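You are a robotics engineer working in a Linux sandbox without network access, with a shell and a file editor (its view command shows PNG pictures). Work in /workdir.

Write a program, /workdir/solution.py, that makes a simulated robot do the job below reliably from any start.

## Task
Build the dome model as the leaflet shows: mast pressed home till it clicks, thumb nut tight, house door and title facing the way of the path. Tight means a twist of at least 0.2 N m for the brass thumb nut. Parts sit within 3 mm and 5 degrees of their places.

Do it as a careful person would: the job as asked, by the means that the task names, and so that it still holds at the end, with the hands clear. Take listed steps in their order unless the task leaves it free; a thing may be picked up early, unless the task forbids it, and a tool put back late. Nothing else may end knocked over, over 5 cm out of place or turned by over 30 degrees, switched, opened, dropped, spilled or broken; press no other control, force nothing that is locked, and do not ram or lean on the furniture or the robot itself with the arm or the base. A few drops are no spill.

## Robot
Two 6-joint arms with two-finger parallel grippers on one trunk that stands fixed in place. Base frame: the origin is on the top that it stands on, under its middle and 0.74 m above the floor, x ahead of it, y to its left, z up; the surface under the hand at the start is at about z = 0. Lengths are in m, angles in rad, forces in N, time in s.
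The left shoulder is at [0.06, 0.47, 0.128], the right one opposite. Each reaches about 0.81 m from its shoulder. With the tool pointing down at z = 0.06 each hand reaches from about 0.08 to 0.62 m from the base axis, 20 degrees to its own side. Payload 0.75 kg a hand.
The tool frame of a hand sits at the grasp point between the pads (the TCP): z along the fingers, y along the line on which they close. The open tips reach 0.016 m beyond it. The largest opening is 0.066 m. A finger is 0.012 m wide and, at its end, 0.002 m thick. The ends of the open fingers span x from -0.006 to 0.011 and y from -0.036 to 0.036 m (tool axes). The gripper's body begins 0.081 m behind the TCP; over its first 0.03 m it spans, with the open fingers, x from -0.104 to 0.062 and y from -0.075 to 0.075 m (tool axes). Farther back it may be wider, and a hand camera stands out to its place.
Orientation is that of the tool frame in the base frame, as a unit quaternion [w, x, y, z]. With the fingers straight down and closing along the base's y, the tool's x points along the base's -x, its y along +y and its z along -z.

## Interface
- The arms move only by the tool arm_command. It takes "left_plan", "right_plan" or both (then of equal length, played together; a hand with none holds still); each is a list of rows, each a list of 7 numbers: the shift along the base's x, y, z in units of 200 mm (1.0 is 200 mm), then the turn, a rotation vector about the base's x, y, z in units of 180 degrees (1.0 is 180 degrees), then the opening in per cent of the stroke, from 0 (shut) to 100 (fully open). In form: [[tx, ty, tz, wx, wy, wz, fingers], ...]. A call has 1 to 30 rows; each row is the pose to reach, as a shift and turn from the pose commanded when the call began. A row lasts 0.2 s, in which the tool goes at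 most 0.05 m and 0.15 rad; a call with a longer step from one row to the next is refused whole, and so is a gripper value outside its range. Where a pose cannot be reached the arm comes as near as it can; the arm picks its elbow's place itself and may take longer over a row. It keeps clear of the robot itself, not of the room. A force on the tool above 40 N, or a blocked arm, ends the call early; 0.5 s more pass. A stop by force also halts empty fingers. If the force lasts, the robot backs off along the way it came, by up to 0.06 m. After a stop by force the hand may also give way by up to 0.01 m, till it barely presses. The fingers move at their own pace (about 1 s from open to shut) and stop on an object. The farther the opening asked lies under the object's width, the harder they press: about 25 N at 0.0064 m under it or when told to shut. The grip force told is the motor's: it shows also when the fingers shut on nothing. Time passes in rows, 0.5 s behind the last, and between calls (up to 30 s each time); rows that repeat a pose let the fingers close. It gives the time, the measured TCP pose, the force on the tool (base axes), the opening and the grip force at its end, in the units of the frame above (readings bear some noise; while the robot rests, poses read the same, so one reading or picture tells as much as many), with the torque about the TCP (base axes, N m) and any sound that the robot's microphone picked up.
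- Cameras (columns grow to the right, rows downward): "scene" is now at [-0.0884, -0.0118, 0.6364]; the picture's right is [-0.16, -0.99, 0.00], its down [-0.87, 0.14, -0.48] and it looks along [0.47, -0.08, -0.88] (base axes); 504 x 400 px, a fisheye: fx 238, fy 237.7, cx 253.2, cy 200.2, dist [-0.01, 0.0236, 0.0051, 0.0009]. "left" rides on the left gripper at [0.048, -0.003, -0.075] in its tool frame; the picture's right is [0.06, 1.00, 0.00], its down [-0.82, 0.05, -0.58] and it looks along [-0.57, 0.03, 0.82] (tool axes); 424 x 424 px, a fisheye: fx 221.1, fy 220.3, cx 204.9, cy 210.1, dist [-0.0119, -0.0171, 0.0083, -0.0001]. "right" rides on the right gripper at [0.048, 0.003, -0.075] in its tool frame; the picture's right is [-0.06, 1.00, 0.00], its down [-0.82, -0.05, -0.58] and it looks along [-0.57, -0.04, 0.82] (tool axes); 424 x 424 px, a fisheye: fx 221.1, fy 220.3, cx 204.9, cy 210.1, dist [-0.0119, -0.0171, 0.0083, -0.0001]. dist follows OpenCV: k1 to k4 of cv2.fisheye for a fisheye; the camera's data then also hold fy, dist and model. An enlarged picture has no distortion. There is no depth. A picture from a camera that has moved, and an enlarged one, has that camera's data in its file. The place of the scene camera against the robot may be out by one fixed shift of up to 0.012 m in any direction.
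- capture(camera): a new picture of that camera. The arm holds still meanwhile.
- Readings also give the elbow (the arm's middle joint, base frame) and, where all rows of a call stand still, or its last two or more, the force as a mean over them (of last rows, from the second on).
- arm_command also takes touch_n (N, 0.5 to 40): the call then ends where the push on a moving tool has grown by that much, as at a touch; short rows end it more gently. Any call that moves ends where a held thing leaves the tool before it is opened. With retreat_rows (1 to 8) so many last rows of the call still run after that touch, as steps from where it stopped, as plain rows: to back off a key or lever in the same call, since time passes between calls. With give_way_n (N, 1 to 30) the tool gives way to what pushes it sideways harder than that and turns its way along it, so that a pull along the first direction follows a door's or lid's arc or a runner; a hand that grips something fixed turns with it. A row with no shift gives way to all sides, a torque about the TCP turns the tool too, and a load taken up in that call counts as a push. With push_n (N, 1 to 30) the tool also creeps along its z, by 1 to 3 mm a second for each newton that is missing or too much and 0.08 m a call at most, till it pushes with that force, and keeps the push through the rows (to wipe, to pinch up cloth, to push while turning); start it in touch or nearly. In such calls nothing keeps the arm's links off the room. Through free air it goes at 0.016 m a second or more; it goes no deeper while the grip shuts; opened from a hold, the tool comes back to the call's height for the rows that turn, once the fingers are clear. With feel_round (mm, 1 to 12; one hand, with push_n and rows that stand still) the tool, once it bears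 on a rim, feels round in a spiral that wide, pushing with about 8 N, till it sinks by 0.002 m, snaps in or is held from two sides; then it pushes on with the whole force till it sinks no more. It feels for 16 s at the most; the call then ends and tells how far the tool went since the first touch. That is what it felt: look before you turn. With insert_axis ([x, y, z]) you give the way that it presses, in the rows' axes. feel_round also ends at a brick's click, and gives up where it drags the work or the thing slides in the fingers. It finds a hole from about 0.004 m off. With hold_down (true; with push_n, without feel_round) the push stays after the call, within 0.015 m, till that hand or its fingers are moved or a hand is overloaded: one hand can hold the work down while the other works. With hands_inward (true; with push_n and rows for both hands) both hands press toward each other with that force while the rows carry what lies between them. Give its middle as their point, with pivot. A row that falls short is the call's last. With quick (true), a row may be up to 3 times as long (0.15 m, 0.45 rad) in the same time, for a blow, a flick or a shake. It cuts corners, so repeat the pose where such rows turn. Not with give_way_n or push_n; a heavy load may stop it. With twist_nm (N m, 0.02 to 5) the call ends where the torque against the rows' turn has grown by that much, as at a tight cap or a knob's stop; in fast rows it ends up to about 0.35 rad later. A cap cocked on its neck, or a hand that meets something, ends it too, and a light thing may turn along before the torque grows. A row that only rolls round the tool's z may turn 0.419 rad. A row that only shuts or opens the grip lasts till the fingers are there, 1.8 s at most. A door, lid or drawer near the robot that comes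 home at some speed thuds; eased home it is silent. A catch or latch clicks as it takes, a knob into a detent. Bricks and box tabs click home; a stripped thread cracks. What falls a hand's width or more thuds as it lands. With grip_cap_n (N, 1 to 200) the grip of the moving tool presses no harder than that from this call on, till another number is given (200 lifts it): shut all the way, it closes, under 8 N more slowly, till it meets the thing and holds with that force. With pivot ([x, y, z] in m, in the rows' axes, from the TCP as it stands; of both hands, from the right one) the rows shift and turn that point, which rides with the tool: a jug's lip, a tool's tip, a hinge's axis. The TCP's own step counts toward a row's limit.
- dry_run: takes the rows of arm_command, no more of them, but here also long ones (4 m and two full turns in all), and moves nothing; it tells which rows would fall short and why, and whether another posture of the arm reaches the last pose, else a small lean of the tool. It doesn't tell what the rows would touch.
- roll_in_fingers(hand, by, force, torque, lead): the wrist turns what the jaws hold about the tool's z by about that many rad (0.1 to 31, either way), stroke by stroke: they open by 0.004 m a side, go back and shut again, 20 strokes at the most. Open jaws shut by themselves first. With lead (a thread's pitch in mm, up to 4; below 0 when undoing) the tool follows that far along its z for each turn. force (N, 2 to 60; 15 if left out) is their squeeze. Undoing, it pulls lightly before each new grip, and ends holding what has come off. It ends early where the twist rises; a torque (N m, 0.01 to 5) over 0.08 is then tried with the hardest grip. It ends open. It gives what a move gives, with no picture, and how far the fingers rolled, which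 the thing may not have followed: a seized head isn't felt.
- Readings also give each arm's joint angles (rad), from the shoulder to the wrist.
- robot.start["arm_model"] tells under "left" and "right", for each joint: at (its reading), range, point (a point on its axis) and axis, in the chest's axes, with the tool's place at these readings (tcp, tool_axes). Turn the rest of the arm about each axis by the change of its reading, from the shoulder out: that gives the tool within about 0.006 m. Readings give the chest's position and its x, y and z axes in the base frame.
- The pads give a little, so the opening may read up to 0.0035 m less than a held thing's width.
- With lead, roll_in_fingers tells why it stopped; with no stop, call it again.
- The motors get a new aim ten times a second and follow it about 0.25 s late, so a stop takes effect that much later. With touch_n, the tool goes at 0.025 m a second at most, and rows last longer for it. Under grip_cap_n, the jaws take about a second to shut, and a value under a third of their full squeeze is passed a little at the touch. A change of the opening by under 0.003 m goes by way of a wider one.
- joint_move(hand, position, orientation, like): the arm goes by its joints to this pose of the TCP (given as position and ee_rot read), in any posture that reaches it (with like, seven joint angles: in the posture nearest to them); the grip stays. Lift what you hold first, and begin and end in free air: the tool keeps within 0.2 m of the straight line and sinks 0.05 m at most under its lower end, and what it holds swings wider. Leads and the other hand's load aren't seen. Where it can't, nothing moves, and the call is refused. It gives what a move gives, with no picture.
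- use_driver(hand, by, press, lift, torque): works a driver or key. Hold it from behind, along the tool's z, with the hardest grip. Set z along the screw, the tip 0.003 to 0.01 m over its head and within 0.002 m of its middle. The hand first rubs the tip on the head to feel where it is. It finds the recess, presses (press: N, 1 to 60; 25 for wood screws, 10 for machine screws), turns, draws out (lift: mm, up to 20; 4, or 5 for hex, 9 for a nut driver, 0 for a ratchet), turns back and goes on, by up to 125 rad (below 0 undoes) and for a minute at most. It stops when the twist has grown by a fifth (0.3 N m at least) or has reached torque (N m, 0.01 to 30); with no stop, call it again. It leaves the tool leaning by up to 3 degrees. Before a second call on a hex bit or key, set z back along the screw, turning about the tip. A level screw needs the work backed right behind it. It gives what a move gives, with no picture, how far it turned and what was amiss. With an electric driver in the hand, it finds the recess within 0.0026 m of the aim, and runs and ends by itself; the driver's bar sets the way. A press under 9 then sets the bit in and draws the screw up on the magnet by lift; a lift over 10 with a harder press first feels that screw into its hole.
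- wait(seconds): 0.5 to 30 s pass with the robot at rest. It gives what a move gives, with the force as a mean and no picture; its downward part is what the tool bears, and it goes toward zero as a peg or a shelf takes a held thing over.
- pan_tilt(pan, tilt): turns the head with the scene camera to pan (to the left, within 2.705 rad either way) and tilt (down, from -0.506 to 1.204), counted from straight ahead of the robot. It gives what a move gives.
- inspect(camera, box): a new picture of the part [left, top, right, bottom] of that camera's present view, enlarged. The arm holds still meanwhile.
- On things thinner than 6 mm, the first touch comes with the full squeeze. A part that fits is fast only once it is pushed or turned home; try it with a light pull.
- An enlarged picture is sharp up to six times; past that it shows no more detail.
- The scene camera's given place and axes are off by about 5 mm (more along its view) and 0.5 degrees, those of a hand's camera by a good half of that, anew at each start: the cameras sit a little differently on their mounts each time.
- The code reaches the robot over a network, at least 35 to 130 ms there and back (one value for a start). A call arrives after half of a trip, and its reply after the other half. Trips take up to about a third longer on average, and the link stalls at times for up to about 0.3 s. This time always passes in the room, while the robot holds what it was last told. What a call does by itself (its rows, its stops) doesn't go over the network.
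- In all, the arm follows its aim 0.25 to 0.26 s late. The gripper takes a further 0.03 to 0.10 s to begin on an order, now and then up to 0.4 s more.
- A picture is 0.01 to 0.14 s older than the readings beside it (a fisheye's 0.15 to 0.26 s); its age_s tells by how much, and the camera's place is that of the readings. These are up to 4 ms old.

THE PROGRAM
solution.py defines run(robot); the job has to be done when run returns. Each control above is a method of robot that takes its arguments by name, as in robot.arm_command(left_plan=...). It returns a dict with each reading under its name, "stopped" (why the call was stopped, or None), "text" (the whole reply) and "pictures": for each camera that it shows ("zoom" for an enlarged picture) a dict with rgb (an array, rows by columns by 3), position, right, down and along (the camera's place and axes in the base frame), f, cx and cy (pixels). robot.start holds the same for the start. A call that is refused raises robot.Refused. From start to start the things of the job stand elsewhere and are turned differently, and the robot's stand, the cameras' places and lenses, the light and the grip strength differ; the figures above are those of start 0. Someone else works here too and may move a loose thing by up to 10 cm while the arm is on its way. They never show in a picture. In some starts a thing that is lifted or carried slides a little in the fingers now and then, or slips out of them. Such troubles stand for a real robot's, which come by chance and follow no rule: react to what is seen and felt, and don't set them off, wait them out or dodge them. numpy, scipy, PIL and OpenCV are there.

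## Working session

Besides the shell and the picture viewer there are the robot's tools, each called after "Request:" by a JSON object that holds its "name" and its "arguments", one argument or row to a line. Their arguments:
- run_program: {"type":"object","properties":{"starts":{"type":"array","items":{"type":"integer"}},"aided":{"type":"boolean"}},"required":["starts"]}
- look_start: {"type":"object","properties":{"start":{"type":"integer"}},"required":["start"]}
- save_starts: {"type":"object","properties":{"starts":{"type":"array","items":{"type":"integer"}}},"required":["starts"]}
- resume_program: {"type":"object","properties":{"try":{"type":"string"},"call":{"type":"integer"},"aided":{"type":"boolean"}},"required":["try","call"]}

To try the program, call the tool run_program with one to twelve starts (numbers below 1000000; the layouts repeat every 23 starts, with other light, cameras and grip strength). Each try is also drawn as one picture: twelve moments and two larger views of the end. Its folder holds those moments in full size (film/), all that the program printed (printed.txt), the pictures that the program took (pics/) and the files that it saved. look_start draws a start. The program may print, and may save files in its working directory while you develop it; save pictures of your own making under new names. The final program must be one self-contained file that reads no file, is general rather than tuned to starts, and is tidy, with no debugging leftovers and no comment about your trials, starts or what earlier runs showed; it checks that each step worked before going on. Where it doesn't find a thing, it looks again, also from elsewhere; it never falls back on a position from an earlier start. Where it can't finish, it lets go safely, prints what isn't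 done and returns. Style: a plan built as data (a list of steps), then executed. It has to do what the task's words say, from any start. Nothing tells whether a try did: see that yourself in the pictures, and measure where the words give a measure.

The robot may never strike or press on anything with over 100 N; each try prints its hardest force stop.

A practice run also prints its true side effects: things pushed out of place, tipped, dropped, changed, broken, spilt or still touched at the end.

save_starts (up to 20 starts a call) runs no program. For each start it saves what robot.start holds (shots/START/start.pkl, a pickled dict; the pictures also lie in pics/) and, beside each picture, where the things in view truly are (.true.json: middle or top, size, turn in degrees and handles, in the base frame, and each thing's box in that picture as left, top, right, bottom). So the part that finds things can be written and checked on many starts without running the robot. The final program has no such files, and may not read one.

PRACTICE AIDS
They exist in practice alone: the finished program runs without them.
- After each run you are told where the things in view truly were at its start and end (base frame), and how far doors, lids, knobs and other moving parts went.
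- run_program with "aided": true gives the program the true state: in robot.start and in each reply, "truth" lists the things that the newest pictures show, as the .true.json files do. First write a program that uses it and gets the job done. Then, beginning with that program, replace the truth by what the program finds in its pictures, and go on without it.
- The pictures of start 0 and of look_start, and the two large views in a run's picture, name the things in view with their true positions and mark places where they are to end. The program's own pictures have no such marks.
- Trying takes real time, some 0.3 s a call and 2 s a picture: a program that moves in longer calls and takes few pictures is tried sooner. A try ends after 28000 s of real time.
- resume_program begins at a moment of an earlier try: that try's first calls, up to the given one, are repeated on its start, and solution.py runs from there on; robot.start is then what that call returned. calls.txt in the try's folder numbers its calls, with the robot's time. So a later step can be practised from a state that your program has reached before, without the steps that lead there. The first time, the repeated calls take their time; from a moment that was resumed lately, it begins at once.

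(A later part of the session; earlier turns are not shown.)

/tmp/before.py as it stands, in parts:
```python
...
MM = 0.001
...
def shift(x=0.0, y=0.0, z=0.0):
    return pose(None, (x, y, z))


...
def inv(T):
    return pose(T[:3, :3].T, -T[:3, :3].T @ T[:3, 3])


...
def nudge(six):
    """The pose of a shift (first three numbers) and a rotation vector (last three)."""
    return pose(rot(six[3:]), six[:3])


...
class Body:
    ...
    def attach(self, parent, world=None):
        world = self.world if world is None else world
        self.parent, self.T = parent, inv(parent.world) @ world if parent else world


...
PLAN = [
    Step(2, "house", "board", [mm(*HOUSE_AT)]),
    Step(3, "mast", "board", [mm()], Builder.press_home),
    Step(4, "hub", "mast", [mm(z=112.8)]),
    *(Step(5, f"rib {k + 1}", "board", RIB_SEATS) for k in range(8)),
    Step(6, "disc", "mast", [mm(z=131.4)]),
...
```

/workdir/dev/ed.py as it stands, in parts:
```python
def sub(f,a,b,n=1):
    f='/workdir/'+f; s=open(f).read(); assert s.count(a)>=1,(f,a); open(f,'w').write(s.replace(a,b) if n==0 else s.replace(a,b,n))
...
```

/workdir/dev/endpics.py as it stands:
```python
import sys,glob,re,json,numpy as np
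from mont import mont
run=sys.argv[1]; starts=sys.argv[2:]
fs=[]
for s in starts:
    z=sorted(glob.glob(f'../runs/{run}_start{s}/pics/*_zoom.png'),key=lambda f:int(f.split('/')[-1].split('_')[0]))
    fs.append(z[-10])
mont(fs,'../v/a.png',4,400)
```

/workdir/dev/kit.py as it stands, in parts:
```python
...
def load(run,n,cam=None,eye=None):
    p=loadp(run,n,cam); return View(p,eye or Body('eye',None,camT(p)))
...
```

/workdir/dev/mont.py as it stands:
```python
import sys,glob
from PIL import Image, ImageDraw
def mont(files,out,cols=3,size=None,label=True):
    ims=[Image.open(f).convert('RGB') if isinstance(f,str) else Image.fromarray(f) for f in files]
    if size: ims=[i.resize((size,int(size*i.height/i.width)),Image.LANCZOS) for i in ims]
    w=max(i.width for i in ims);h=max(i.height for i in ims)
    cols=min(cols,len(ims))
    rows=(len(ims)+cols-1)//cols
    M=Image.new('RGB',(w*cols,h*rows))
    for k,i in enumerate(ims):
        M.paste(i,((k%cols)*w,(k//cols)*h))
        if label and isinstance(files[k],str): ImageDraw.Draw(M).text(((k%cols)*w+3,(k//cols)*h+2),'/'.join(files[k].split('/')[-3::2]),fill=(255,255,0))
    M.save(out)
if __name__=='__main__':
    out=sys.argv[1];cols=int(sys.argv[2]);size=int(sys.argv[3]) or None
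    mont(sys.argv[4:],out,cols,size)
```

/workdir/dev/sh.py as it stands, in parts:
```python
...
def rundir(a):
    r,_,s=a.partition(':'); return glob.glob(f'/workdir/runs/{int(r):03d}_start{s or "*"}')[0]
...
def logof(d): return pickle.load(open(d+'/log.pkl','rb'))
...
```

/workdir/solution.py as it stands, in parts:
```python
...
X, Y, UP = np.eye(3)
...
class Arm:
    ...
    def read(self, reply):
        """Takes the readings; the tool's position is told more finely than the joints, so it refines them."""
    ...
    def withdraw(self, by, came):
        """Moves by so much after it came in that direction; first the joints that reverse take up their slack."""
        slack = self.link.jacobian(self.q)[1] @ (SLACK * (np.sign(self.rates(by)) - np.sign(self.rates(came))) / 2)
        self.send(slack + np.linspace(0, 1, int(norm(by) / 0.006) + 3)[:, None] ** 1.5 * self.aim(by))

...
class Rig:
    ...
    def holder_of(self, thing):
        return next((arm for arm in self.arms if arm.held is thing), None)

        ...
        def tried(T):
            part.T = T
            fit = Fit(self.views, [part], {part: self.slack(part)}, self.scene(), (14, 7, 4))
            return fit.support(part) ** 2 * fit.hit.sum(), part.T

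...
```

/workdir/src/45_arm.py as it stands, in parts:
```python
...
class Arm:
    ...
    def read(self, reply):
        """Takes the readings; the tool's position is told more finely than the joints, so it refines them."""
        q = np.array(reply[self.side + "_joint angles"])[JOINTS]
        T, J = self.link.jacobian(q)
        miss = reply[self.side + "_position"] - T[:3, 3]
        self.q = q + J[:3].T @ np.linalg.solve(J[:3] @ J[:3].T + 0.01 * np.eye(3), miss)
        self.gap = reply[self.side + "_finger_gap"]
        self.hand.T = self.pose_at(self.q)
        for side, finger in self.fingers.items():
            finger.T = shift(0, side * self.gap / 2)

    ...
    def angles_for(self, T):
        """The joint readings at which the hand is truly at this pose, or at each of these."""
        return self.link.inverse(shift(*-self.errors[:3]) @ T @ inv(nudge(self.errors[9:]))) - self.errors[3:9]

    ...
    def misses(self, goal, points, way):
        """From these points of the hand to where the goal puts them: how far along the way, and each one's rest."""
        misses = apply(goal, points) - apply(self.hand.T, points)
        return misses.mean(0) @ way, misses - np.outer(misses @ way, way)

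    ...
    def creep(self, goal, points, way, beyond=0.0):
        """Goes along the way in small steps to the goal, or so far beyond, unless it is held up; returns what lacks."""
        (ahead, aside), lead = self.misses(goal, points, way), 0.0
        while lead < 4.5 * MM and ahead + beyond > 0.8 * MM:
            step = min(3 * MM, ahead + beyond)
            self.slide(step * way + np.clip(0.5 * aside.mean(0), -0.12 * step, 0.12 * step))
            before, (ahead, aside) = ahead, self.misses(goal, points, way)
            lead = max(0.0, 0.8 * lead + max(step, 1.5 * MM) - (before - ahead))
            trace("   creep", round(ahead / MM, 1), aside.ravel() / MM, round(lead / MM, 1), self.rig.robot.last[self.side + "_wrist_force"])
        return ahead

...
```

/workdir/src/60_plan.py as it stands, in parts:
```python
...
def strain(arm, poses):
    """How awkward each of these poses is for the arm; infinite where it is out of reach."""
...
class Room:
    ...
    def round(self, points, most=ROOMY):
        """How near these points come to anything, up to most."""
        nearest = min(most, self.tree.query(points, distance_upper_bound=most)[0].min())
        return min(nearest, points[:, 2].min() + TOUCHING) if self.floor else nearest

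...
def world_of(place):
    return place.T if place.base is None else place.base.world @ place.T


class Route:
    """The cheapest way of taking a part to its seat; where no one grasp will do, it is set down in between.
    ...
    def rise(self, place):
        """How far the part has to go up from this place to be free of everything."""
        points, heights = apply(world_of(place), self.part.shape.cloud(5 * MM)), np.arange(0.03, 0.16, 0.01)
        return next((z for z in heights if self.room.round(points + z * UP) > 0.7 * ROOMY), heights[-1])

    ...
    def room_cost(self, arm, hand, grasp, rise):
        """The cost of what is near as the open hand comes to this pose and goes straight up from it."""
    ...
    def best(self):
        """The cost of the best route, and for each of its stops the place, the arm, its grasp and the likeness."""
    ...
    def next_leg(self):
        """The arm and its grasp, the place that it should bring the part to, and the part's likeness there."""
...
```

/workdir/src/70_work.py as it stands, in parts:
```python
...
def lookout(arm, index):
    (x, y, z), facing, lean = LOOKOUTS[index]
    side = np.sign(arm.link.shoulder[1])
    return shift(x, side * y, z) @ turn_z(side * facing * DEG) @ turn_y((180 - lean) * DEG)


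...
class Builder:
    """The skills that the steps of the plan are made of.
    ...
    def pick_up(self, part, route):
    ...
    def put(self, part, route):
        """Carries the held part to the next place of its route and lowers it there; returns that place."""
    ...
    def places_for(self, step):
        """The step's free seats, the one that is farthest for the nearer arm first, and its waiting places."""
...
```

```bash
cd /workdir/dev; cat sh.py | head -30; cat > loop.py <<'E'
from sh import *
d=rundir('38:100'); L,F,X=logof(d); st=pickle.load(open(d+'/start.pkl','rb'))
f=[f for f in F if max(f['ns'])<=1326][-1]
class Rb(Fake):
    def dry_run(s,**k): return {'text':''}
b=Builder(Rb(st)); rig=b.rig
for a,h in zip(rig.arms,f['hands']): a.errors=h[2]; a.q=a.angles_for(lookout(a,0)); a.hand.T=lookout(a,0); a.barred=lambda poses:[False]*len(poses)
for k,T in f['poses'].items(): t=b.things[k]; t.parent,t.T,t.known=None,T,True
for k,(p,fast) in f['parents'].items():
    if k in f['poses'] and p and not p.endswith('hand'): b.things[k].attach(b.things[p])
step=[s for s in PLAN if s.part=='green tree 1'][0]; part=b.things[step.part]
seat,*sockets=b.places_for(step)
rng=np.random.default_rng(0)
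home=(part.parent,part.T)
for where in (home,(sockets[0].base,sockets[0].T)):
  part.parent,part.T=where
  r=Route(rig,part,seat,sockets); tot,stops=r.best(); arm,g,place,like=r.next_leg()
  H=world_of(place)@like@g.T
  print('plan',round(tot,2),len(stops),arm.side,place is seat,'q',np.round(arm.angles_for(H),2),'strain',strain(arm,np.array([H,H@shift(z=-.06),shift(z=r.rise(seat))@H])),np.round(arm.angles_for(shift(z=r.rise(seat))@H),2),'room',r.room_cost(arm,H,g,r.rise(seat)))
  out=[]
  for k in range(10):
    part.parent,part.T=where
    r=Route(rig,part,seat,sockets); arm.held,arm.grasp=part,g
    part.parent,part.T=arm.hand,nudge(rng.normal(size=6)*[1e-3,0,1e-3,0,0.02,0])@inv(g.T)
    t,s=r.best(); out.append((round(t,1),s[1][0] is seat)); arm.held=None
  print(out)
E
python loop.py
```

```text
"""sh.py RUN[:START] SIZE n n fN ...   n: picture of call n; fN: all views of the fit logged at call N with overlay"""
from kit import *
def rundir(a):
    r,_,s=a.partition(':'); return glob.glob(f'/workdir/runs/{int(r):03d}_start{s or "*"}')[0]
@functools.cache
def logof(d): return pickle.load(open(d+'/log.pkl','rb'))
@functools.cache
def picfiles(d):
    fs=sorted((f for f in glob.glob(d+'/pics/*.png') if int(os.path.basename(f).split('_')[0])),key=lambda f:int(os.path.basename(f).split('_')[0]))
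    ns=[x[0] for x in logof(d)[0] if x[1] in('capture','inspect')]; return dict(zip(ns[::-1],fs[::-1]))
def pic(d,n):
    f=picfiles(d)[n]; p=json.load(open(f[:-4]+'.json')); p['rgb']=np.array(Image.open(f).convert('RGB')); return {k:np.array(v) if isinstance(v,list) else v for k,v in p.items()}
class Fake:
    def __init__(s,st): s.start=st
def restore(d,f):
    b=Builder(Fake(pickle.load(open(d+'/start.pkl','rb'))))
    for n,T in f['poses'].items(): b.things[n].parent=None; b.things[n].T=T; b.things[n].known=True
    for a,(T,gap,err,q) in zip(b.rig.arms,f['hands']):
        a.hand.T=T; a.gap=gap; a.errors=err; a.q=q
        for s,x in a.fingers.items(): x.T=shift(0,s*gap/2)
    return b,[View(pic(d,n),Body('e',None,E)) for n,E in zip(f['ns'],f['eyes'])]
if __name__=='__main__':
    d=rundir(sys.argv[1]); size=int(sys.argv[2]); ims=[]
    for a in sys.argv[3:]:
        if a[0]=='f':
            n,_,k=a[1:].partition('.'); f=[f for f in logof(d)[1] if int(n) in f['ns']][-1]; b,vs=restore(d,f)
            for i,v in enumerate(vs):
                if not k or str(i) in k: ims.append(overlay(v,[b.things[w] for w in f['wanted']],[x for x in b.rig.scene() if not(x.shape is PALM and norm(x.at-v.eye.at)<.1)]))
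        else: ims.append(pic(d,int(a))['rgb'])
    mont(ims,'/workdir/v/a.png',max(1,min(1800//size,4)),size)
 plan green tree 1 1.77 [(0, 'l', 11, 30), (1, 'l', 11, 30)]
 plan green tree 1 1.77 [(0, 'l', 11, 30), (1, 'l', 11, 30)]
plan 1.77 2 left True q [ 0.95  0.82  0.88  0.53  1.23 -1.16] strain [ 0.03  0.03  0.14] [ 0.95  0.81  0.77  0.51  1.34 -1.1 ] room 0.9776860877548965
 plan green tree 1 1.28 [(0, 'l', 76, 29), (1, 'l', 76, 29)]
 plan green tree 1 1.33 [(0, 'l', 76, 29), (1, 'l', 76, 29)]
 plan green tree 1 4.04 [(0, 'l', 76, 29), (2, 'l', 76, 29), (2, 'l', 11, 30), (1, 'l', 11, 30)]
 plan green tree 1 1.32 [(0, 'l', 76, 29), (1, 'l', 76, 29)]
 plan green tree 1 1.32 [(0, 'l', 76, 30), (1, 'l', 76, 30)]
 plan green tree 1 4.06 [(0, 'l', 76, 30), (2, 'l', 76, 30), (2, 'l', 11, 30), (1, 'l', 11, 30)]
 plan green tree 1 1.29 [(0, 'l', 76, 29), (1, 'l', 76, 29)]
 plan green tree 1 4.09 [(0, 'l', 76, 32), (2, 'l', 76, 32), (2, 'l', 11, 30), (1, 'l', 11, 30)]
 plan green tree 1 1.3 [(0, 'l', 76, 30), (1, 'l', 76, 30)]
 plan green tree 1 1.31 [(0, 'l', 76, 29), (1, 'l', 76, 29)]
[(np.float64(1.3), True), (np.float64(1.3), True), (np.float64(4.0), False), (np.float64(1.3), True), (np.float64(1.3), True), (np.float64(4.1), False), (np.float64(1.3), True), (np.float64(4.1), False), (np.float64(1.3), True), (np.float64(1.3), True)]
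 plan green tree 1 1.74 [(0, 'l', 11, 30), (1, 'l', 11, 30)]
 plan green tree 1 1.74 [(0, 'l', 11, 30), (1, 'l', 11, 30)]
plan 1.74 2 left True q [ 0.95  0.82  0.88  0.53  1.23 -1.16] strain [ 0.03  0.03  0.14] [ 0.95  0.81  0.77  0.51  1.34 -1.1 ] room 0.9776860877548981
 plan green tree 1 1.3 [(0, 'l', 76, 30), (1, 'l', 76, 30)]
 plan green tree 1 1.29 [(0, 'l', 76, 30), (1, 'l', 76, 30)]
 plan green tree 1 1.25 [(0, 'l', 76, 29), (1, 'l', 76, 29)]
 plan green tree 1 1.3 [(0, 'l', 76, 30), (1, 'l', 76, 30)]
 plan green tree 1 1.31 [(0, 'l', 76, 29), (1, 'l', 76, 29)]
 plan green tree 1 4.06 [(0, 'l', 76, 30), (2, 'l', 76, 30), (2, 'l', 11, 30), (1, 'l', 11, 30)]
 plan green tree 1 4.07 [(0, 'l', 76, 31), (2, 'l', 76, 31), (2, 'l', 11, 30), (1, 'l', 11, 30)]
 plan green tree 1 1.28 [(0, 'l', 76, 29), (1, 'l', 76, 29)]
 plan green tree 1 4.06 [(0, 'l', 76, 30), (2, 'l', 76, 30), (2, 'l', 11, 30), (1, 'l', 11, 30)]
 plan green tree 1 1.3 [(0, 'l', 76, 31), (1, 'l', 76, 31)]
[(np.float64(1.3), True), (np.float64(1.3), True), (np.float64(1.3), True), (np.float64(1.3), True), (np.float64(1.3), True), (np.float64(4.1), False), (np.float64(4.1), False), (np.float64(1.3), True), (np.float64(4.1), False), (np.float64(1.3), True)]
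```

```bash
cd /workdir/dev; python - <<'E'
from ed import *
sub('src/45_arm.py','''        self.gap = reply[self.side + "_finger_gap"]
''','''        self.gap, self.force = reply[self.side + "_finger_gap"], np.array(reply[self.side + "_wrist_force"])
''')
sub('src/45_arm.py','''unless it is held up; returns what lacks."""
        (ahead, aside), lead = self.misses(goal, points, way), 0.0
        while lead < 4.5 * MM and ahead + beyond > 0.8 * MM:
''','''unless it is held up; returns what lacks.

        Friction alone can keep the hand back, so short of the goal it may trail farther while nothing pushes against it.
        """
        (ahead, aside), lead = self.misses(goal, points, way), 0.0
        while lead < (8 if ahead > 3 * MM and self.force @ way > -3 else 4.5) * MM and ahead + beyond > 0.8 * MM:
''')
E
grep -n "def pick_up" -A14 ../src/70_work.py; grep -n "def fit_part" -A30 ../src/*.py | cut -d- -f3- | tail -18; grep -n "pick_up" ../src/*.py
```

```text
153:    def pick_up(self, part, route):
154-        arm, grasp, *_ = route.next_leg()
155-        rise = route.rise(route.places[0])
156-        self.take(part, arm, grasp)
157-        now = inv(arm.hand.T) @ part.world @ grasp.T @ shift(*PAD)
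158-        centred = pose(swing(now[:3, 1], Y) @ now[:3, :3], now[:3, 3] * (1, 0, 1))
159-        self.came_from[part], arm.held = Place(part.parent, part.T), part
160-        part.parent, part.T = arm.hand, centred @ inv(grasp.T @ shift(*PAD))
161-        arm.withdraw(rise * UP, arm.hand.T[:3, 2])
162-
163-    # putting in
164-
165-    def put(self, part, route):
166-        """Carries the held part to the next place of its route and lowers it there; returns that place."""
167-        arm, _, place, like = route.next_leg()
            if leg or part not in self.before:
                self.before[part] = self.rig.snapshot()
            back = [self.came_from[part]] if self.rig.holder_of(part) else []
            route = Route(self.rig, part, seat, sockets + back, self.tried[1:], spare)
            if part.fast:
                (arm, grasp, *_), place = route.next_leg(), seat
                self.take(part, arm, grasp)
            else:
                if not self.rig.holder_of(part):
                    self.pick_up(part, route)
                arm, place = self.rig.holder_of(part), self.put(part, route)
            (step.finish if place is seat else Builder.let_go)(self, arm, place)
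            if self.check(part, place, arm) and place is seat:
                return
        raise Trouble(f"the {part.name} does not sit in its place")

    def carry_out(self, step):
        """Tries one step a few times, looking afresh after each trouble; tells whether it is done."""
../src/70_work.py:153:    def pick_up(self, part, route):
../src/70_work.py:374:                    self.pick_up(part, route)
```

```bash
cd /workdir/dev; python - <<'E'
from ed import *
f='src/70_work.py'
sub(f,'''    def pick_up(self, part, route):
        arm, grasp, *_ = route.next_leg()
''','''    def pick_up(self, part, route):
        """Takes and lifts the part; returns the place that the grasp is meant for, and the hand's pose there."""
        arm, grasp, place, like = route.next_leg()
''')
sub(f,'''        arm.withdraw(rise * UP, arm.hand.T[:3, 2])

''','''        arm.withdraw(rise * UP, arm.hand.T[:3, 2])
        return place, world_of(place) @ like @ grasp.T

''')
sub(f,'''                if not self.rig.holder_of(part):
                    self.pick_up(part, route)
                arm, place = self.rig.holder_of(part), self.put(part, route)
''','''                meant_for, hand = (None, None) if self.rig.holder_of(part) else self.pick_up(part, route)
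                arm, place = self.rig.holder_of(part), self.put(part, route)
                if meant_for is seat and place is not seat:
                    self.tried.append((arm, hand))
''')
E
cat >> loop.py <<'E'
part.parent,part.T=sockets[0].base,sockets[0].T
r=Route(rig,part,seat,sockets,[(arm,H)]); tot,stops=r.best(); print('shunned ->',tot,[(p is seat,p.base is not None,a.side) for p,a,_,_ in stops])
E
cat kit.py | head -8; python loop.py | tail -3; python final.py; diff ../solution.py final_037.py
```

```text
import sys,json,glob,pickle,time,os
sys.path.insert(0,'/workdir/dev')
for _f in sorted(glob.glob('/workdir/src/[0-9]*.py')): exec(compile(open(_f).read(),_f,'exec'))
exec(open('/workdir/dev/debug.py').read())
STEPS=PLAN
from PIL import Image
from mont import mont
np.set_printoptions(precision=2,suppress=True,linewidth=160)
[(np.float64(1.3), True), (np.float64(1.3), True), (np.float64(1.3), True), (np.float64(1.3), True), (np.float64(1.3), True), (np.float64(4.1), False), (np.float64(4.1), False), (np.float64(1.3), True), (np.float64(4.1), False), (np.float64(1.3), True)]
 plan green tree 1 5.0 [(0, 'l', 20, 60), (1, 'l', 20, 60)]
shunned -> 4.999111196435762 [(False, True, 'left'), (True, True, 'left')]
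once: []
attrs never read set()
2349 lines; longest 124 over 125: 0
1071c1071
<         self.gap, self.force = reply[self.side + "_finger_gap"], np.array(reply[self.side + "_wrist_force"])
---
>         self.gap = reply[self.side + "_finger_gap"]
1241,1244c1241
<         """Goes along the way in small steps to the goal, or so far beyond, unless it is held up; returns what lacks.
< 
<         Friction alone can keep the hand back, so short of the goal it may trail farther while nothing pushes against it.
<         """
---
>         """Goes along the way in small steps to the goal, or so far beyond, unless it is held up; returns what lacks."""
1246c1243
<         while lead < (8 if ahead > 3 * MM and self.force @ way > -3 else 4.5) * MM and ahead + beyond > 0.8 * MM:
---
>         while lead < 4.5 * MM and ahead + beyond > 0.8 * MM:
2027,2028c2024
<         """Takes and lifts the part; returns the place that the grasp is meant for, and the hand's pose there."""
<         arm, grasp, place, like = route.next_leg()
---
>         arm, grasp, *_ = route.next_leg()
2036d2031
<         return place, world_of(place) @ like @ grasp.T
2243c2238,2239
<                 meant_for, hand = (None, None) if self.rig.holder_of(part) else self.pick_up(part, route)
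---
>                 if not self.rig.holder_of(part):
>                     self.pick_up(part, route)
2245,2246d2240
<                 if meant_for is seat and place is not seat:
<                     self.tried.append((arm, hand))
```

Request:
{"name": "run_program", "arguments": {
  "starts": [112,113,114,115,116,117,118,119,120,121,123,125]
}}

```text
start 112: the program ran to its end; ended at 1823 s after 1675 calls; force stops 0; side effects: none; picture: runs/040_start112/film.png
truly, at the start (base frame, m): site board middle [0.345, -0.05, 0.018], turned -88.0 degrees; plywood rib middle [0.239, 0.194, 0.074], turned -89.0 degrees; plywood rib middle [0.273, 0.195, 0.074], turned -89.0 degrees; plywood rib middle [0.307, 0.196, 0.074], turned -89.0 degrees; plywood rib middle [0.341, 0.197, 0.074], turned -89.0 degrees; plywood rib middle [0.375, 0.197, 0.074], turned -89.0 degrees; plywood rib middle [0.409, 0.198, 0.074], turned -89.0 degrees; plywood rib middle [0.443, 0.199, 0.074], turned -89.0 degrees; plywood rib middle [0.477, 0.2, 0.074], turned -89.0 degrees; green model tree middle [0.383, 0.425, 0.038], turned -5.0 degrees; green model tree middle [0.166, 0.227, 0.038], turned -9.0 degrees; red model tree middle [0.209, 0.351, 0.038], turned 22.0 degrees; title plate middle [0.297, 0.328, 0.026], turned -95.0 degrees; model house middle [0.237, -0.266, 0.023], turned -56.0 degrees; crown hub middle [0.241, -0.514, 0.009], turned 157.0 degrees; clamp disc middle [0.331, -0.571, 0.004], turned -120.0 degrees
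truly, at the end (base frame, m): site board middle [0.345, -0.05, 0.018], turned -88.0 degrees; plywood rib middle [0.372, -0.107, 0.085], turned -65.0 degrees; plywood rib middle [0.404, -0.071, 0.085], turned -20.0 degrees; plywood rib middle [0.324, -0.109, 0.085], turned -111.0 degrees; plywood rib middle [0.402, -0.023, 0.085], turned 25.0 degrees; plywood rib middle [0.288, -0.076, 0.085], turned -155.0 degrees; plywood rib middle [0.367, 0.009, 0.085], turned 70.0 degrees; plywood rib middle [0.286, -0.028, 0.085], turned 160.0 degrees; plywood rib middle [0.318, 0.007, 0.085], turned 115.0 degrees; green model tree middle [0.451, 0.08, 0.058], turned -37.0 degrees; green model tree middle [0.462, -0.171, 0.058], turned 3.0 degrees; red model tree middle [0.229, 0.071, 0.058], turned 2.0 degrees; title plate middle [0.23, -0.162, 0.037], turned -87.0 degrees; model house middle [0.296, -0.052, 0.043], turned -87.0 degrees; crown hub middle [0.345, -0.05, 0.142], turned -87.0 degrees; clamp disc middle [0.345, -0.049, 0.155], turned -46.0 degrees
The dome model is built.

start 113: the program ran to its end; ended at 1808 s after 1580 calls; force stops 0; side effects: none; picture: runs/040_start113/film.png
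truly, at the start (base frame, m): site board middle [0.216, -0.027, 0.018], turned -90.0 degrees; plywood rib middle [0.201, 0.206, 0.074], turned -90.0 degrees; plywood rib middle [0.235, 0.206, 0.074], turned -90.0 degrees; plywood rib middle [0.269, 0.206, 0.074], turned -90.0 degrees; plywood rib middle [0.303, 0.206, 0.074], turned -90.0 degrees; plywood rib middle [0.337, 0.206, 0.074], turned -90.0 degrees; plywood rib middle [0.371, 0.206, 0.074], turned -90.0 degrees; plywood rib middle [0.405, 0.206, 0.074], turned -90.0 degrees; plywood rib middle [0.439, 0.206, 0.074], turned -90.0 degrees; green model tree middle [0.234, 0.418, 0.038], turned 52.0 degrees; green model tree middle [0.075, 0.224, 0.038], turned 145.0 degrees; red model tree middle [0.496, 0.326, 0.038], turned 177.0 degrees; title plate middle [0.2, 0.335, 0.026], turned -90.0 degrees; model house middle [0.024, -0.182, 0.023], turned -23.0 degrees; crown hub middle [0.252, -0.473, 0.009], turned -1.0 degrees; clamp disc middle [0.041, -0.302, 0.004], turned -9.0 degrees
truly, at the end (base frame, m): site board middle [0.216, -0.027, 0.018], turned -90.0 degrees; plywood rib middle [0.24, -0.085, 0.085], turned -67.0 degrees; plywood rib middle [0.192, -0.085, 0.085], turned -112.0 degrees; plywood rib middle [0.274, -0.051, 0.085], turned -22.0 degrees; plywood rib middle [0.158, -0.051, 0.085], turned -158.0 degrees; plywood rib middle [0.274, -0.003, 0.085], turned 23.0 degrees; plywood rib middle [0.158, -0.003, 0.085], turned 157.0 degrees; plywood rib middle [0.24, 0.031, 0.085], turned 68.0 degrees; plywood rib middle [0.192, 0.031, 0.085], turned 113.0 degrees; green model tree middle [0.328, 0.099, 0.058], turned 0.0 degrees; green model tree middle [0.327, -0.152, 0.058], turned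 159.0 degrees; red model tree middle [0.105, 0.099, 0.058], turned 79.0 degrees; title plate middle [0.096, -0.135, 0.037], turned -90.0 degrees; model house middle [0.166, -0.027, 0.043], turned -90.0 degrees; crown hub middle [0.216, -0.027, 0.142], turned 90.0 degrees; clamp disc middle [0.216, -0.027, 0.155], turned -124.0 degrees
The dome model is built.

start 114: the program ran to its end; ended at 2049 s after 1980 calls; force stops 0; side effects: none; picture: runs/040_start114/film.png
truly, at the start (base frame, m): site board middle [0.243, -0.041, 0.018], turned -93.0 degrees; plywood rib middle [0.112, 0.219, 0.074], turned -90.0 degrees; plywood rib middle [0.146, 0.22, 0.074], turned -90.0 degrees; plywood rib middle [0.18, 0.22, 0.074], turned -90.0 degrees; plywood rib middle [0.214, 0.22, 0.074], turned -90.0 degrees; plywood rib middle [0.248, 0.22, 0.074], turned -90.0 degrees; plywood rib middle [0.282, 0.221, 0.074], turned -90.0 degrees; plywood rib middle [0.316, 0.221, 0.074], turned -90.0 degrees; plywood rib middle [0.35, 0.221, 0.074], turned -90.0 degrees; green model tree middle [0.432, 0.246, 0.038], turned 60.0 degrees; green model tree middle [0.396, 0.531, 0.029], turned 123.0 degrees; red model tree middle [0.252, 0.428, 0.038], turned 60.0 degrees; title plate middle [0.15, 0.335, 0.026], turned -90.0 degrees; model house middle [0.027, -0.121, 0.023], turned -60.0 degrees; crown hub middle [0.215, -0.546, 0.009], turned -26.0 degrees; clamp disc middle [0.085, -0.255, 0.004], turned -168.0 degrees
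truly, at the end (base frame, m): site board middle [0.243, -0.041, 0.018], turned -93.0 degrees; plywood rib middle [0.264, -0.101, 0.085], turned -71.0 degrees; plywood rib middle [0.216, -0.098, 0.085], turned -116.0 degrees; plywood rib middle [0.3, -0.069, 0.085], turned -26.0 degrees; plywood rib middle [0.184, -0.063, 0.085], turned -161.0 degrees; plywood rib middle [0.302, -0.02, 0.085], turned 20.0 degrees; plywood rib middle [0.186, -0.015, 0.085], turned 154.0 degrees; plywood rib middle [0.27, 0.015, 0.085], turned 65.0 degrees; plywood rib middle [0.222, 0.018, 0.085], turned 109.0 degrees; green model tree middle [0.361, 0.078, 0.058], turned 37.0 degrees; green model tree middle [0.348, -0.172, 0.058], turned 37.0 degrees; red model tree middle [0.139, 0.09, 0.058], turned -3.0 degrees; title plate middle [0.118, -0.142, 0.037], turned -92.0 degrees; model house middle [0.193, -0.039, 0.043], turned -93.0 degrees; crown hub middle [0.243, -0.042, 0.142], turned 88.0 degrees; clamp disc middle [0.243, -0.042, 0.155], turned 134.0 degrees
The dome model is built.

start 115: the program ran to its end; ended at 1794 s after 1642 calls; force stops 0; side effects: none; picture: runs/040_start115/film.png
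truly, at the start (base frame, m): site board middle [0.285, -0.021, 0.018], turned -173.0 degrees; plywood rib middle [0.159, 0.22, 0.074], turned -92.0 degrees; plywood rib middle [0.193, 0.219, 0.074], turned -92.0 degrees; plywood rib middle [0.227, 0.218, 0.074], turned -92.0 degrees; plywood rib middle [0.261, 0.217, 0.074], turned -92.0 degrees; plywood rib middle [0.295, 0.216, 0.074], turned -92.0 degrees; plywood rib middle [0.329, 0.214, 0.074], turned -92.0 degrees; plywood rib middle [0.363, 0.213, 0.074], turned -92.0 degrees; plywood rib middle [0.397, 0.212, 0.074], turned -92.0 degrees; green model tree middle [0.232, 0.434, 0.038], turned 17.0 degrees; green model tree middle [0.061, 0.242, 0.038], turned 51.0 degrees; red model tree middle [0.486, 0.427, 0.038], turned 133.0 degrees; title plate middle [0.2, 0.335, 0.026], turned -90.0 degrees; model house middle [0.263, -0.48, 0.023], turned -171.0 degrees; crown hub middle [0.112, -0.226, 0.009], turned 94.0 degrees; clamp disc middle [0.215, -0.22, 0.004], turned -76.0 degrees
truly, at the end (base frame, m): site board middle [0.285, -0.021, 0.018], turned -173.0 degrees; plywood rib middle [0.316, -0.076, 0.085], turned -60.0 degrees; plywood rib middle [0.268, -0.082, 0.085], turned -106.0 degrees; plywood rib middle [0.346, -0.038, 0.085], turned -15.0 degrees; plywood rib middle [0.23, -0.052, 0.085], turned -151.0 degrees; plywood rib middle [0.34, 0.01, 0.085], turned 30.0 degrees; plywood rib middle [0.224, -0.004, 0.085], turned 165.0 degrees; plywood rib middle [0.302, 0.04, 0.085], turned 74.0 degrees; plywood rib middle [0.254, 0.034, 0.085], turned 120.0 degrees; green model tree middle [0.173, -0.147, 0.058], turned 157.0 degrees; green model tree middle [0.424, -0.115, 0.058], turned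 36.0 degrees; red model tree middle [0.397, 0.105, 0.058], turned 77.0 degrees; title plate middle [0.163, 0.085, 0.037], turned -173.0 degrees; model house middle [0.279, 0.029, 0.043], turned -173.0 degrees; crown hub middle [0.285, -0.021, 0.142], turned -174.0 degrees; clamp disc middle [0.285, -0.021, 0.155], turned -4.0 degrees
The dome model is built.

start 116: the program ran to its end; ended at 1994 s after 1788 calls; force stops 0; side effects: none; picture: runs/040_start116/film.png
truly, at the start (base frame, m): site board middle [0.235, -0.112, 0.018], turned -177.0 degrees; plywood rib middle [0.187, 0.218, 0.074], turned -81.0 degrees; plywood rib middle [0.221, 0.223, 0.074], turned -81.0 degrees; plywood rib middle [0.254, 0.229, 0.074], turned -81.0 degrees; plywood rib middle [0.288, 0.234, 0.074], turned -81.0 degrees; plywood rib middle [0.321, 0.24, 0.074], turned -81.0 degrees; plywood rib middle [0.355, 0.245, 0.074], turned -81.0 degrees; plywood rib middle [0.388, 0.251, 0.074], turned -81.0 degrees; plywood rib middle [0.422, 0.256, 0.074], turned -81.0 degrees; green model tree middle [0.507, 0.382, 0.038], turned -148.0 degrees; green model tree middle [0.395, 0.454, 0.038], turned -3.0 degrees; red model tree middle [0.486, 0.448, 0.038], turned 53.0 degrees; title plate middle [0.185, 0.382, 0.026], turned -94.0 degrees; model house middle [0.439, -0.19, 0.023], turned 98.0 degrees; crown hub middle [0.225, -0.356, 0.009], turned 162.0 degrees; clamp disc middle [0.225, -0.439, 0.004], turned 10.0 degrees
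truly, at the end (base frame, m): site board middle [0.235, -0.112, 0.018], turned -177.0 degrees; plywood rib middle [0.262, -0.169, 0.085], turned -65.0 degrees; plywood rib middle [0.214, -0.172, 0.085], turned -110.0 degrees; plywood rib middle [0.294, -0.134, 0.085], turned -20.0 degrees; plywood rib middle [0.178, -0.139, 0.085], turned -156.0 degrees; plywood rib middle [0.292, -0.086, 0.085], turned 25.0 degrees; plywood rib middle [0.176, -0.091, 0.085], turned 160.0 degrees; plywood rib middle [0.256, -0.053, 0.085], turned 70.0 degrees; plywood rib middle [0.208, -0.056, 0.085], turned 115.0 degrees; green model tree middle [0.366, -0.217, 0.058], turned 113.0 degrees; green model tree middle [0.114, -0.229, 0.058], turned -128.0 degrees; red model tree middle [0.356, 0.004, 0.058], turned -8.0 degrees; title plate middle [0.121, 0.003, 0.037], turned -177.0 degrees; model house middle [0.232, -0.062, 0.043], turned -177.0 degrees; crown hub middle [0.235, -0.113, 0.142], turned -176.0 degrees; clamp disc middle [0.235, -0.113, 0.155], turned 81.0 degrees
The dome model is built.

start 117: the program ran to its end; ended at 1812 s after 1684 calls; force stops 0; side effects: none; picture: runs/040_start117/film.png
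truly, at the start (base frame, m): site board middle [0.284, -0.035, 0.018], turned 176.0 degrees; plywood rib middle [0.201, 0.206, 0.074], turned -90.0 degrees; plywood rib middle [0.235, 0.206, 0.074], turned -90.0 degrees; plywood rib middle [0.269, 0.206, 0.074], turned -90.0 degrees; plywood rib middle [0.303, 0.206, 0.074], turned -90.0 degrees; plywood rib middle [0.337, 0.206, 0.074], turned -90.0 degrees; plywood rib middle [0.371, 0.206, 0.074], turned -90.0 degrees; plywood rib middle [0.405, 0.206, 0.074], turned -90.0 degrees; plywood rib middle [0.439, 0.206, 0.074], turned -90.0 degrees; green model tree middle [0.078, 0.077, 0.038], turned -6.0 degrees; green model tree middle [0.273, 0.435, 0.038], turned -101.0 degrees; red model tree middle [0.508, 0.199, 0.038], turned -9.0 degrees; title plate middle [0.197, 0.329, 0.026], turned -86.0 degrees; model house middle [0.124, -0.295, 0.023], turned -64.0 degrees; crown hub middle [0.198, -0.246, 0.009], turned -89.0 degrees; clamp disc middle [0.247, -0.539, 0.004], turned 143.0 degrees
truly, at the end (base frame, m): site board middle [0.284, -0.035, 0.018], turned 176.0 degrees; plywood rib middle [0.305, -0.095, 0.085], turned -71.0 degrees; plywood rib middle [0.341, -0.063, 0.085], turned -26.0 degrees; plywood rib middle [0.257, -0.092, 0.085], turned -116.0 degrees; plywood rib middle [0.344, -0.015, 0.085], turned 19.0 degrees; plywood rib middle [0.225, -0.056, 0.085], turned -162.0 degrees; plywood rib middle [0.312, 0.021, 0.085], turned 64.0 degrees; plywood rib middle [0.227, -0.008, 0.085], turned 154.0 degrees; plywood rib middle [0.264, 0.024, 0.085], turned 109.0 degrees; green model tree middle [0.403, -0.153, 0.058], turned 26.0 degrees; green model tree middle [0.151, -0.138, 0.058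], turned -174.0 degrees; red model tree middle [0.417, 0.067, 0.058], turned -54.0 degrees; title plate middle [0.184, 0.091, 0.037], turned 176.0 degrees; model house middle [0.287, 0.015, 0.043], turned 176.0 degrees; crown hub middle [0.285, -0.036, 0.142], turned -93.0 degrees; clamp disc middle [0.284, -0.035, 0.155], turned -123.0 degrees
The dome model is built.

start 118: the program ran to its end; ended at 1873 s after 1623 calls; force stops 0; side effects: none; picture: runs/040_start118/film.png
truly, at the start (base frame, m): site board middle [0.234, 0.013, 0.018], turned -95.0 degrees; plywood rib middle [0.249, 0.257, 0.074], turned -91.0 degrees; plywood rib middle [0.283, 0.256, 0.074], turned -91.0 degrees; plywood rib middle [0.317, 0.255, 0.074], turned -91.0 degrees; plywood rib middle [0.351, 0.255, 0.074], turned -91.0 degrees; plywood rib middle [0.385, 0.254, 0.074], turned -91.0 degrees; plywood rib middle [0.419, 0.253, 0.074], turned -91.0 degrees; plywood rib middle [0.453, 0.252, 0.074], turned -91.0 degrees; plywood rib middle [0.487, 0.251, 0.074], turned -91.0 degrees; green model tree middle [0.414, 0.449, 0.038], turned -179.0 degrees; green model tree middle [0.547, 0.354, 0.038], turned -110.0 degrees; red model tree middle [0.36, 0.359, 0.047], turned 179.0 degrees; title plate middle [0.239, 0.372, 0.026], turned -89.0 degrees; model house middle [0.235, -0.401, 0.023], turned -167.0 degrees; crown hub middle [0.235, -0.491, 0.009], turned -17.0 degrees; clamp disc middle [0.082, -0.203, 0.004], turned 158.0 degrees
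truly, at the end (base frame, m): site board middle [0.233, 0.013, 0.018], turned -95.0 degrees; plywood rib middle [0.252, -0.048, 0.085], turned -73.0 degrees; plywood rib middle [0.289, -0.017, 0.085], turned -28.0 degrees; plywood rib middle [0.204, -0.043, 0.085], turned -118.0 degrees; plywood rib middle [0.293, 0.031, 0.085], turned 17.0 degrees; plywood rib middle [0.173, -0.007, 0.085], turned -163.0 degrees; plywood rib middle [0.263, 0.068, 0.085], turned 62.0 degrees; plywood rib middle [0.177, 0.042, 0.085], turned 152.0 degrees; plywood rib middle [0.214, 0.073, 0.085], turned 108.0 degrees; green model tree middle [0.332, -0.123, 0.058], turned -165.0 degrees; green model tree middle [0.355, 0.128, 0.058], turned -165.0 degrees; red model tree middle [0.133, 0.148, 0.058], turned -165.0 degrees; title plate middle [0.104, -0.084, 0.037], turned -95.0 degrees; model house middle [0.183, 0.017, 0.043], turned -95.0 degrees; crown hub middle [0.234, 0.012, 0.142], turned 175.0 degrees; clamp disc middle [0.233, 0.013, 0.155], turned 141.0 degrees
The dome model is built.

start 119: the program ran to its end; ended at 2079 s after 2201 calls; force stops 0; side effects: none; picture: runs/040_start119/film.png
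truly, at the start (base frame, m): site board middle [0.325, 0.059, 0.018], turned 9.0 degrees; plywood rib middle [0.178, 0.311, 0.074], turned -91.0 degrees; plywood rib middle [0.212, 0.31, 0.074], turned -91.0 degrees; plywood rib middle [0.246, 0.309, 0.074], turned -91.0 degrees; plywood rib middle [0.28, 0.309, 0.074], turned -91.0 degrees; plywood rib middle [0.314, 0.308, 0.074], turned -91.0 degrees; plywood rib middle [0.348, 0.307, 0.074], turned -91.0 degrees; plywood rib middle [0.382, 0.306, 0.074], turned -91.0 degrees; plywood rib middle [0.416, 0.306, 0.074], turned -91.0 degrees; green model tree middle [0.52, 0.447, 0.038], turned -168.0 degrees; green model tree middle [0.528, 0.286, 0.038], turned -110.0 degrees; red model tree middle [0.345, 0.548, 0.038], turned 68.0 degrees; title plate middle [0.212, 0.425, 0.026], turned -89.0 degrees; model house middle [0.184, -0.262, 0.023], turned 173.0 degrees; crown hub middle [0.216, -0.445, 0.009], turned -85.0 degrees; clamp disc middle [0.095, -0.153, 0.004], turned -61.0 degrees
truly, at the end (base frame, m): site board middle [0.325, 0.059, 0.018], turned 9.0 degrees; plywood rib middle [0.358, 0.005, 0.085], turned -59.0 degrees; plywood rib middle [0.386, 0.044, 0.085], turned -14.0 degrees; plywood rib middle [0.31, -0.002, 0.085], turned -104.0 degrees; plywood rib middle [0.379, 0.091, 0.085], turned 31.0 degrees; plywood rib middle [0.272, 0.026, 0.085], turned -149.0 degrees; plywood rib middle [0.34, 0.12, 0.085], turned 76.0 degrees; plywood rib middle [0.264, 0.074, 0.085], turned 167.0 degrees; plywood rib middle [0.292, 0.112, 0.085], turned 121.0 degrees; green model tree middle [0.183, 0.149, 0.058], turned 139.0 degrees; green model tree middle [0.432, 0.187, 0.058], turned -141.0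 degrees; red model tree middle [0.218, -0.071, 0.058], turned 19.0 degrees; title plate middle [0.45, -0.043, 0.037], turned 9.0 degrees; model house middle [0.332, 0.01, 0.043], turned 9.0 degrees; crown hub middle [0.325, 0.059, 0.142], turned -171.0 degrees; clamp disc middle [0.325, 0.058, 0.155], turned -135.0 degrees
The dome model is built.

start 120: the program ran to its end; ended at 1702 s after 1629 calls; force stops 0; side effects: none; picture: runs/040_start120/film.png
truly, at the start (base frame, m): site board middle [0.321, 0.022, 0.018], turned -1.0 degrees; plywood rib middle [0.249, 0.251, 0.074], turned -85.0 degrees; plywood rib middle [0.283, 0.255, 0.074], turned -85.0 degrees; plywood rib middle [0.317, 0.258, 0.074], turned -85.0 degrees; plywood rib middle [0.351, 0.261, 0.074], turned -85.0 degrees; plywood rib middle [0.385, 0.264, 0.074], turned -85.0 degrees; plywood rib middle [0.418, 0.267, 0.074], turned -85.0 degrees; plywood rib middle [0.452, 0.27, 0.074], turned -85.0 degrees; plywood rib middle [0.486, 0.274, 0.074], turned -85.0 degrees; green model tree middle [0.553, 0.329, 0.038], turned -159.0 degrees; green model tree middle [0.155, 0.278, 0.038], turned -154.0 degrees; red model tree middle [0.412, 0.445, 0.038], turned 147.0 degrees; title plate middle [0.25, 0.385, 0.026], turned -90.0 degrees; model house middle [0.1, -0.139, 0.023], turned -67.0 degrees; crown hub middle [0.162, -0.307, 0.009], turned 18.0 degrees; clamp disc middle [0.273, -0.166, 0.004], turned 179.0 degrees
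truly, at the end (base frame, m): site board middle [0.305, 0.04, 0.018], turned -2.0 degrees; plywood rib middle [0.328, -0.019, 0.085], turned -69.0 degrees; plywood rib middle [0.363, 0.014, 0.085], turned -24.0 degrees; plywood rib middle [0.28, -0.018, 0.085], turned -114.0 degrees; plywood rib middle [0.364, 0.062, 0.085], turned 21.0 degrees; plywood rib middle [0.247, 0.017, 0.085], turned -159.0 degrees; plywood rib middle [0.331, 0.097, 0.085], turned 66.0 degrees; plywood rib middle [0.248, 0.065, 0.085], turned 156.0 degrees; plywood rib middle [0.283, 0.098, 0.085], turned 111.0 degrees; green model tree middle [0.182, 0.154, 0.058], turned 169.0 degrees; green model tree middle [0.434, 0.146, 0.058], turned -151.0 degrees; red model tree middle [0.176, -0.068, 0.058], turned 88.0 degrees; title plate middle [0.41, -0.083, 0.037], turned -2.0 degrees; model house middle [0.304, -0.01, 0.043], turned -2.0 degrees; crown hub middle [0.306, 0.04, 0.142], turned -92.0 degrees; clamp disc middle [0.305, 0.04, 0.155], turned 154.0 degrees
The dome model is built.

start 121: the program ran to its end; ended at 1838 s after 1721 calls; force stops 0; side effects: none; picture: runs/040_start121/film.png
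truly, at the start (base frame, m): site board middle [0.35, 0.016, 0.018], turned -84.0 degrees; plywood rib middle [0.179, 0.272, 0.074], turned -93.0 degrees; plywood rib middle [0.213, 0.27, 0.074], turned -93.0 degrees; plywood rib middle [0.247, 0.268, 0.074], turned -93.0 degrees; plywood rib middle [0.281, 0.266, 0.074], turned -93.0 degrees; plywood rib middle [0.315, 0.264, 0.074], turned -93.0 degrees; plywood rib middle [0.349, 0.263, 0.074], turned -93.0 degrees; plywood rib middle [0.383, 0.261, 0.074], turned -93.0 degrees; plywood rib middle [0.417, 0.259, 0.074], turned -93.0 degrees; green model tree middle [0.161, 0.377, 0.038], turned -63.0 degrees; green model tree middle [0.25, 0.468, 0.038], turned 177.0 degrees; red model tree middle [0.326, 0.517, 0.038], turned 25.0 degrees; title plate middle [0.255, 0.38, 0.026], turned -89.0 degrees; model house middle [0.183, -0.348, 0.023], turned -139.0 degrees; crown hub middle [0.11, -0.232, 0.009], turned -28.0 degrees; clamp disc middle [0.242, -0.228, 0.004], turned -46.0 degrees
truly, at the end (base frame, m): site board middle [0.333, 0.032, 0.018], turned -84.0 degrees; plywood rib middle [0.363, -0.024, 0.085], turned -62.0 degrees; plywood rib middle [0.394, 0.013, 0.085], turned -17.0 degrees; plywood rib middle [0.315, -0.029, 0.085], turned -106.0 degrees; plywood rib middle [0.389, 0.061, 0.085], turned 28.0 degrees; plywood rib middle [0.278, 0.002, 0.085], turned -152.0 degrees; plywood rib middle [0.352, 0.092, 0.085], turned 73.0 degrees; plywood rib middle [0.273, 0.05, 0.085], turned 163.0 degrees; plywood rib middle [0.304, 0.087, 0.085], turned 118.0 degrees; green model tree middle [0.456, -0.083, 0.058], turned -154.0 degrees; green model tree middle [0.432, 0.168, 0.058], turned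 126.0 degrees; red model tree middle [0.211, 0.145, 0.058], turned -35.0 degrees; title plate middle [0.225, -0.087, 0.037], turned -85.0 degrees; model house middle [0.284, 0.026, 0.043], turned -84.0 degrees; crown hub middle [0.333, 0.032, 0.142], turned -175.0 degrees; clamp disc middle [0.333, 0.032, 0.155], turned 20.0 degrees
The dome model is built.

start 123: the program ran to its end; ended at 1966 s after 1845 calls; force stops 0; side effects: none; picture: runs/040_start123/film.png
truly, at the start (base frame, m): site board middle [0.234, 0.056, 0.018], turned -96.0 degrees; plywood rib middle [0.188, 0.297, 0.074], turned -87.0 degrees; plywood rib middle [0.222, 0.298, 0.074], turned -87.0 degrees; plywood rib middle [0.256, 0.3, 0.074], turned -87.0 degrees; plywood rib middle [0.29, 0.301, 0.074], turned -87.0 degrees; plywood rib middle [0.323, 0.303, 0.074], turned -87.0 degrees; plywood rib middle [0.358, 0.304, 0.074], turned -87.0 degrees; plywood rib middle [0.392, 0.306, 0.074], turned -87.0 degrees; plywood rib middle [0.426, 0.307, 0.074], turned -87.0 degrees; green model tree middle [0.323, 0.298, 0.047], turned 90.0 degrees; green model tree middle [0.388, 0.518, 0.038], turned 67.0 degrees; red model tree middle [0.356, 0.46, 0.047], turned 110.0 degrees; title plate middle [0.2, 0.435, 0.026], turned -90.0 degrees; model house middle [0.444, 0.033, 0.023], turned 118.0 degrees; crown hub middle [0.129, -0.17, 0.009], turned -165.0 degrees; clamp disc middle [0.142, -0.261, 0.004], turned -34.0 degrees
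truly, at the end (base frame, m): site board middle [0.233, 0.056, 0.018], turned -96.0 degrees; plywood rib middle [0.251, -0.005, 0.085], turned -74.0 degrees; plywood rib middle [0.289, 0.025, 0.085], turned -29.0 degrees; plywood rib middle [0.203, 0.0, 0.085], turned -119.0 degrees; plywood rib middle [0.294, 0.073, 0.085], turned 16.0 degrees; plywood rib middle [0.173, 0.038, 0.085], turned -164.0 degrees; plywood rib middle [0.264, 0.111, 0.085], turned 61.0 degrees; plywood rib middle [0.178, 0.086, 0.085], turned 151.0 degrees; plywood rib middle [0.215, 0.116, 0.085], turned 106.0 degrees; green model tree middle [0.357, 0.169, 0.058], turned -166.0 degrees; green model tree middle [0.33, -0.082, 0.058], turned -46.0 degrees; red model tree middle [0.137, 0.193, 0.058], turned 35.0 degrees; title plate middle [0.102, -0.039, 0.037], turned -96.0 degrees; model house middle [0.183, 0.061, 0.043], turned -96.0 degrees; crown hub middle [0.234, 0.055, 0.142], turned -96.0 degrees; clamp disc middle [0.233, 0.055, 0.155], turned -45.0 degrees
The dome model is built.

start 125: the program ran to its end; ended at 1939 s after 1675 calls; force stops 0; side effects: none; picture: runs/040_start125/film.png
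truly, at the start (base frame, m): site board middle [0.249, 0.025, 0.018], turned 169.0 degrees; plywood rib middle [0.262, 0.265, 0.074], turned -91.0 degrees; plywood rib middle [0.296, 0.264, 0.074], turned -91.0 degrees; plywood rib middle [0.33, 0.263, 0.074], turned -91.0 degrees; plywood rib middle [0.364, 0.263, 0.074], turned -91.0 degrees; plywood rib middle [0.398, 0.262, 0.074], turned -91.0 degrees; plywood rib middle [0.432, 0.261, 0.074], turned -91.0 degrees; plywood rib middle [0.466, 0.26, 0.074], turned -91.0 degrees; plywood rib middle [0.5, 0.26, 0.074], turned -91.0 degrees; green model tree middle [0.409, 0.469, 0.038], turned 92.0 degrees; green model tree middle [0.172, 0.383, 0.038], turned 93.0 degrees; red model tree middle [0.504, 0.368, 0.047], turned -64.0 degrees; title plate middle [0.287, 0.378, 0.026], turned -86.0 degrees; model house middle [0.08, -0.246, 0.023], turned -19.0 degrees; crown hub middle [0.23, -0.196, 0.009], turned 141.0 degrees; clamp disc middle [0.202, -0.365, 0.004], turned -24.0 degrees
truly, at the end (base frame, m): site board middle [0.249, 0.025, 0.018], turned 170.0 degrees; plywood rib middle [0.262, -0.036, 0.085], turned -78.0 degrees; plywood rib middle [0.302, -0.009, 0.085], turned -33.0 degrees; plywood rib middle [0.215, -0.028, 0.085], turned -123.0 degrees; plywood rib middle [0.31, 0.038, 0.085], turned 12.0 degrees; plywood rib middle [0.187, 0.012, 0.085], turned -168.0 degrees; plywood rib middle [0.283, 0.078, 0.085], turned 57.0 degrees; plywood rib middle [0.196, 0.059, 0.085], turned 147.0 degrees; plywood rib middle [0.235, 0.087, 0.085], turned 102.0 degrees; green model tree middle [0.105, -0.061, 0.058], turned 59.0 degrees; green model tree middle [0.353, -0.106, 0.058], turned 100.0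 degrees; red model tree middle [0.394, 0.111, 0.058], turned -20.0 degrees; title plate middle [0.165, 0.162, 0.037], turned 170.0 degrees; model house middle [0.258, 0.075, 0.043], turned 169.0 degrees; crown hub middle [0.249, 0.025, 0.142], turned 171.0 degrees; clamp disc middle [0.249, 0.025, 0.155], turned -126.0 degrees
The dome model is built.
```

```bash
cd /workdir/dev; cp ../solution.py final_040.py; rm -rf src_040; cp -r ../src src_040; S="112 113 114 115 116 117 118 119 120 121 123 125"; python endpics.py 040 $S && cp ../v/a.png ../v/f.png; python - <<'E'
import glob
n=lambda f:int(f.split('/')[-1].split('_')[0])
for s in (112,113,114,115,116,117,118,119,120,121,123,125):
    sc=sorted(map(n,glob.glob(f'../runs/040_start{s}/pics/*_scene.png')))
    print(s,len(sc),' '.join(f'{b-a}'+(f'@{a}' if not 46<b-a<72 and b-a>1 else '') for a,b in zip(sc[2:],sc[3:])), 'dry',open(f'../runs/040_start{s}/calls.txt').read().count('dry_run'))
E
```

```text
112 26 1 10@38 71 86@119 9@205 80@214 59 58 59 55 60 61 57 60 58 61 56 434@938 52 67 58 52 56 dry 12
113 23 1 65 64 67 62 58 56 57 61 61 63 56 85@708 442@793 58 58 53 55 59 52 dry 43
114 30 1 74@41 56 63 68 61 57 57 61 55 58 61 56 57 56 433@881 54 58 55 59 54 51 81@1645 61 89@1787 61 31@1937 dry 72
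115 25 1 62 66 67 58 60 61 60 59 59 60 60 59 59 441@828 51 56 32@1376 44@1408 59 62 56 dry 24
116 26 1 62 66 67 60 61 57 58 65 63 64 63 62 59 58 459@905 52 58 54 58 55 62 69 dry 34
117 24 1 69 60 64 57 57 61 76@409 77@485 58 72@620 92@692 59 61 59 432@963 52 55 59 61 52 dry 17
118 24 1 17@43 70 60 77@190 56 61 62 60 60 58 58 57 54 494@793 54 51 52 51 54 60 dry 23
119 26 1 10@37 73@47 65 71 57 65 58 60 62 64 57 58 57 56 430@850 52 58 53 56 9@1499 588@1508 75@2096 dry 585
120 26 1 13@41 78@54 62 69 58 55 54 60 57 62 56 58 54 1 67 64 433@909 52 59 53 55 54 dry 43
121 27 1 67 66 71 59 59 57 59 73@474 61 58 57 60 1 46@784 64 431@894 50 52 60 50 55 53 60 dry 35
123 29 1 59 62 69 59 65 62 61 58 60 56 57 59 29@766 61 428@856 53 56 54 50 57 55 47 51 54 65 dry 24
125 24 1 65 69 70 58 64 62 62 63 61 59 60 76@735 59 445@870 51 61 60 57 60 60 dry 44
```

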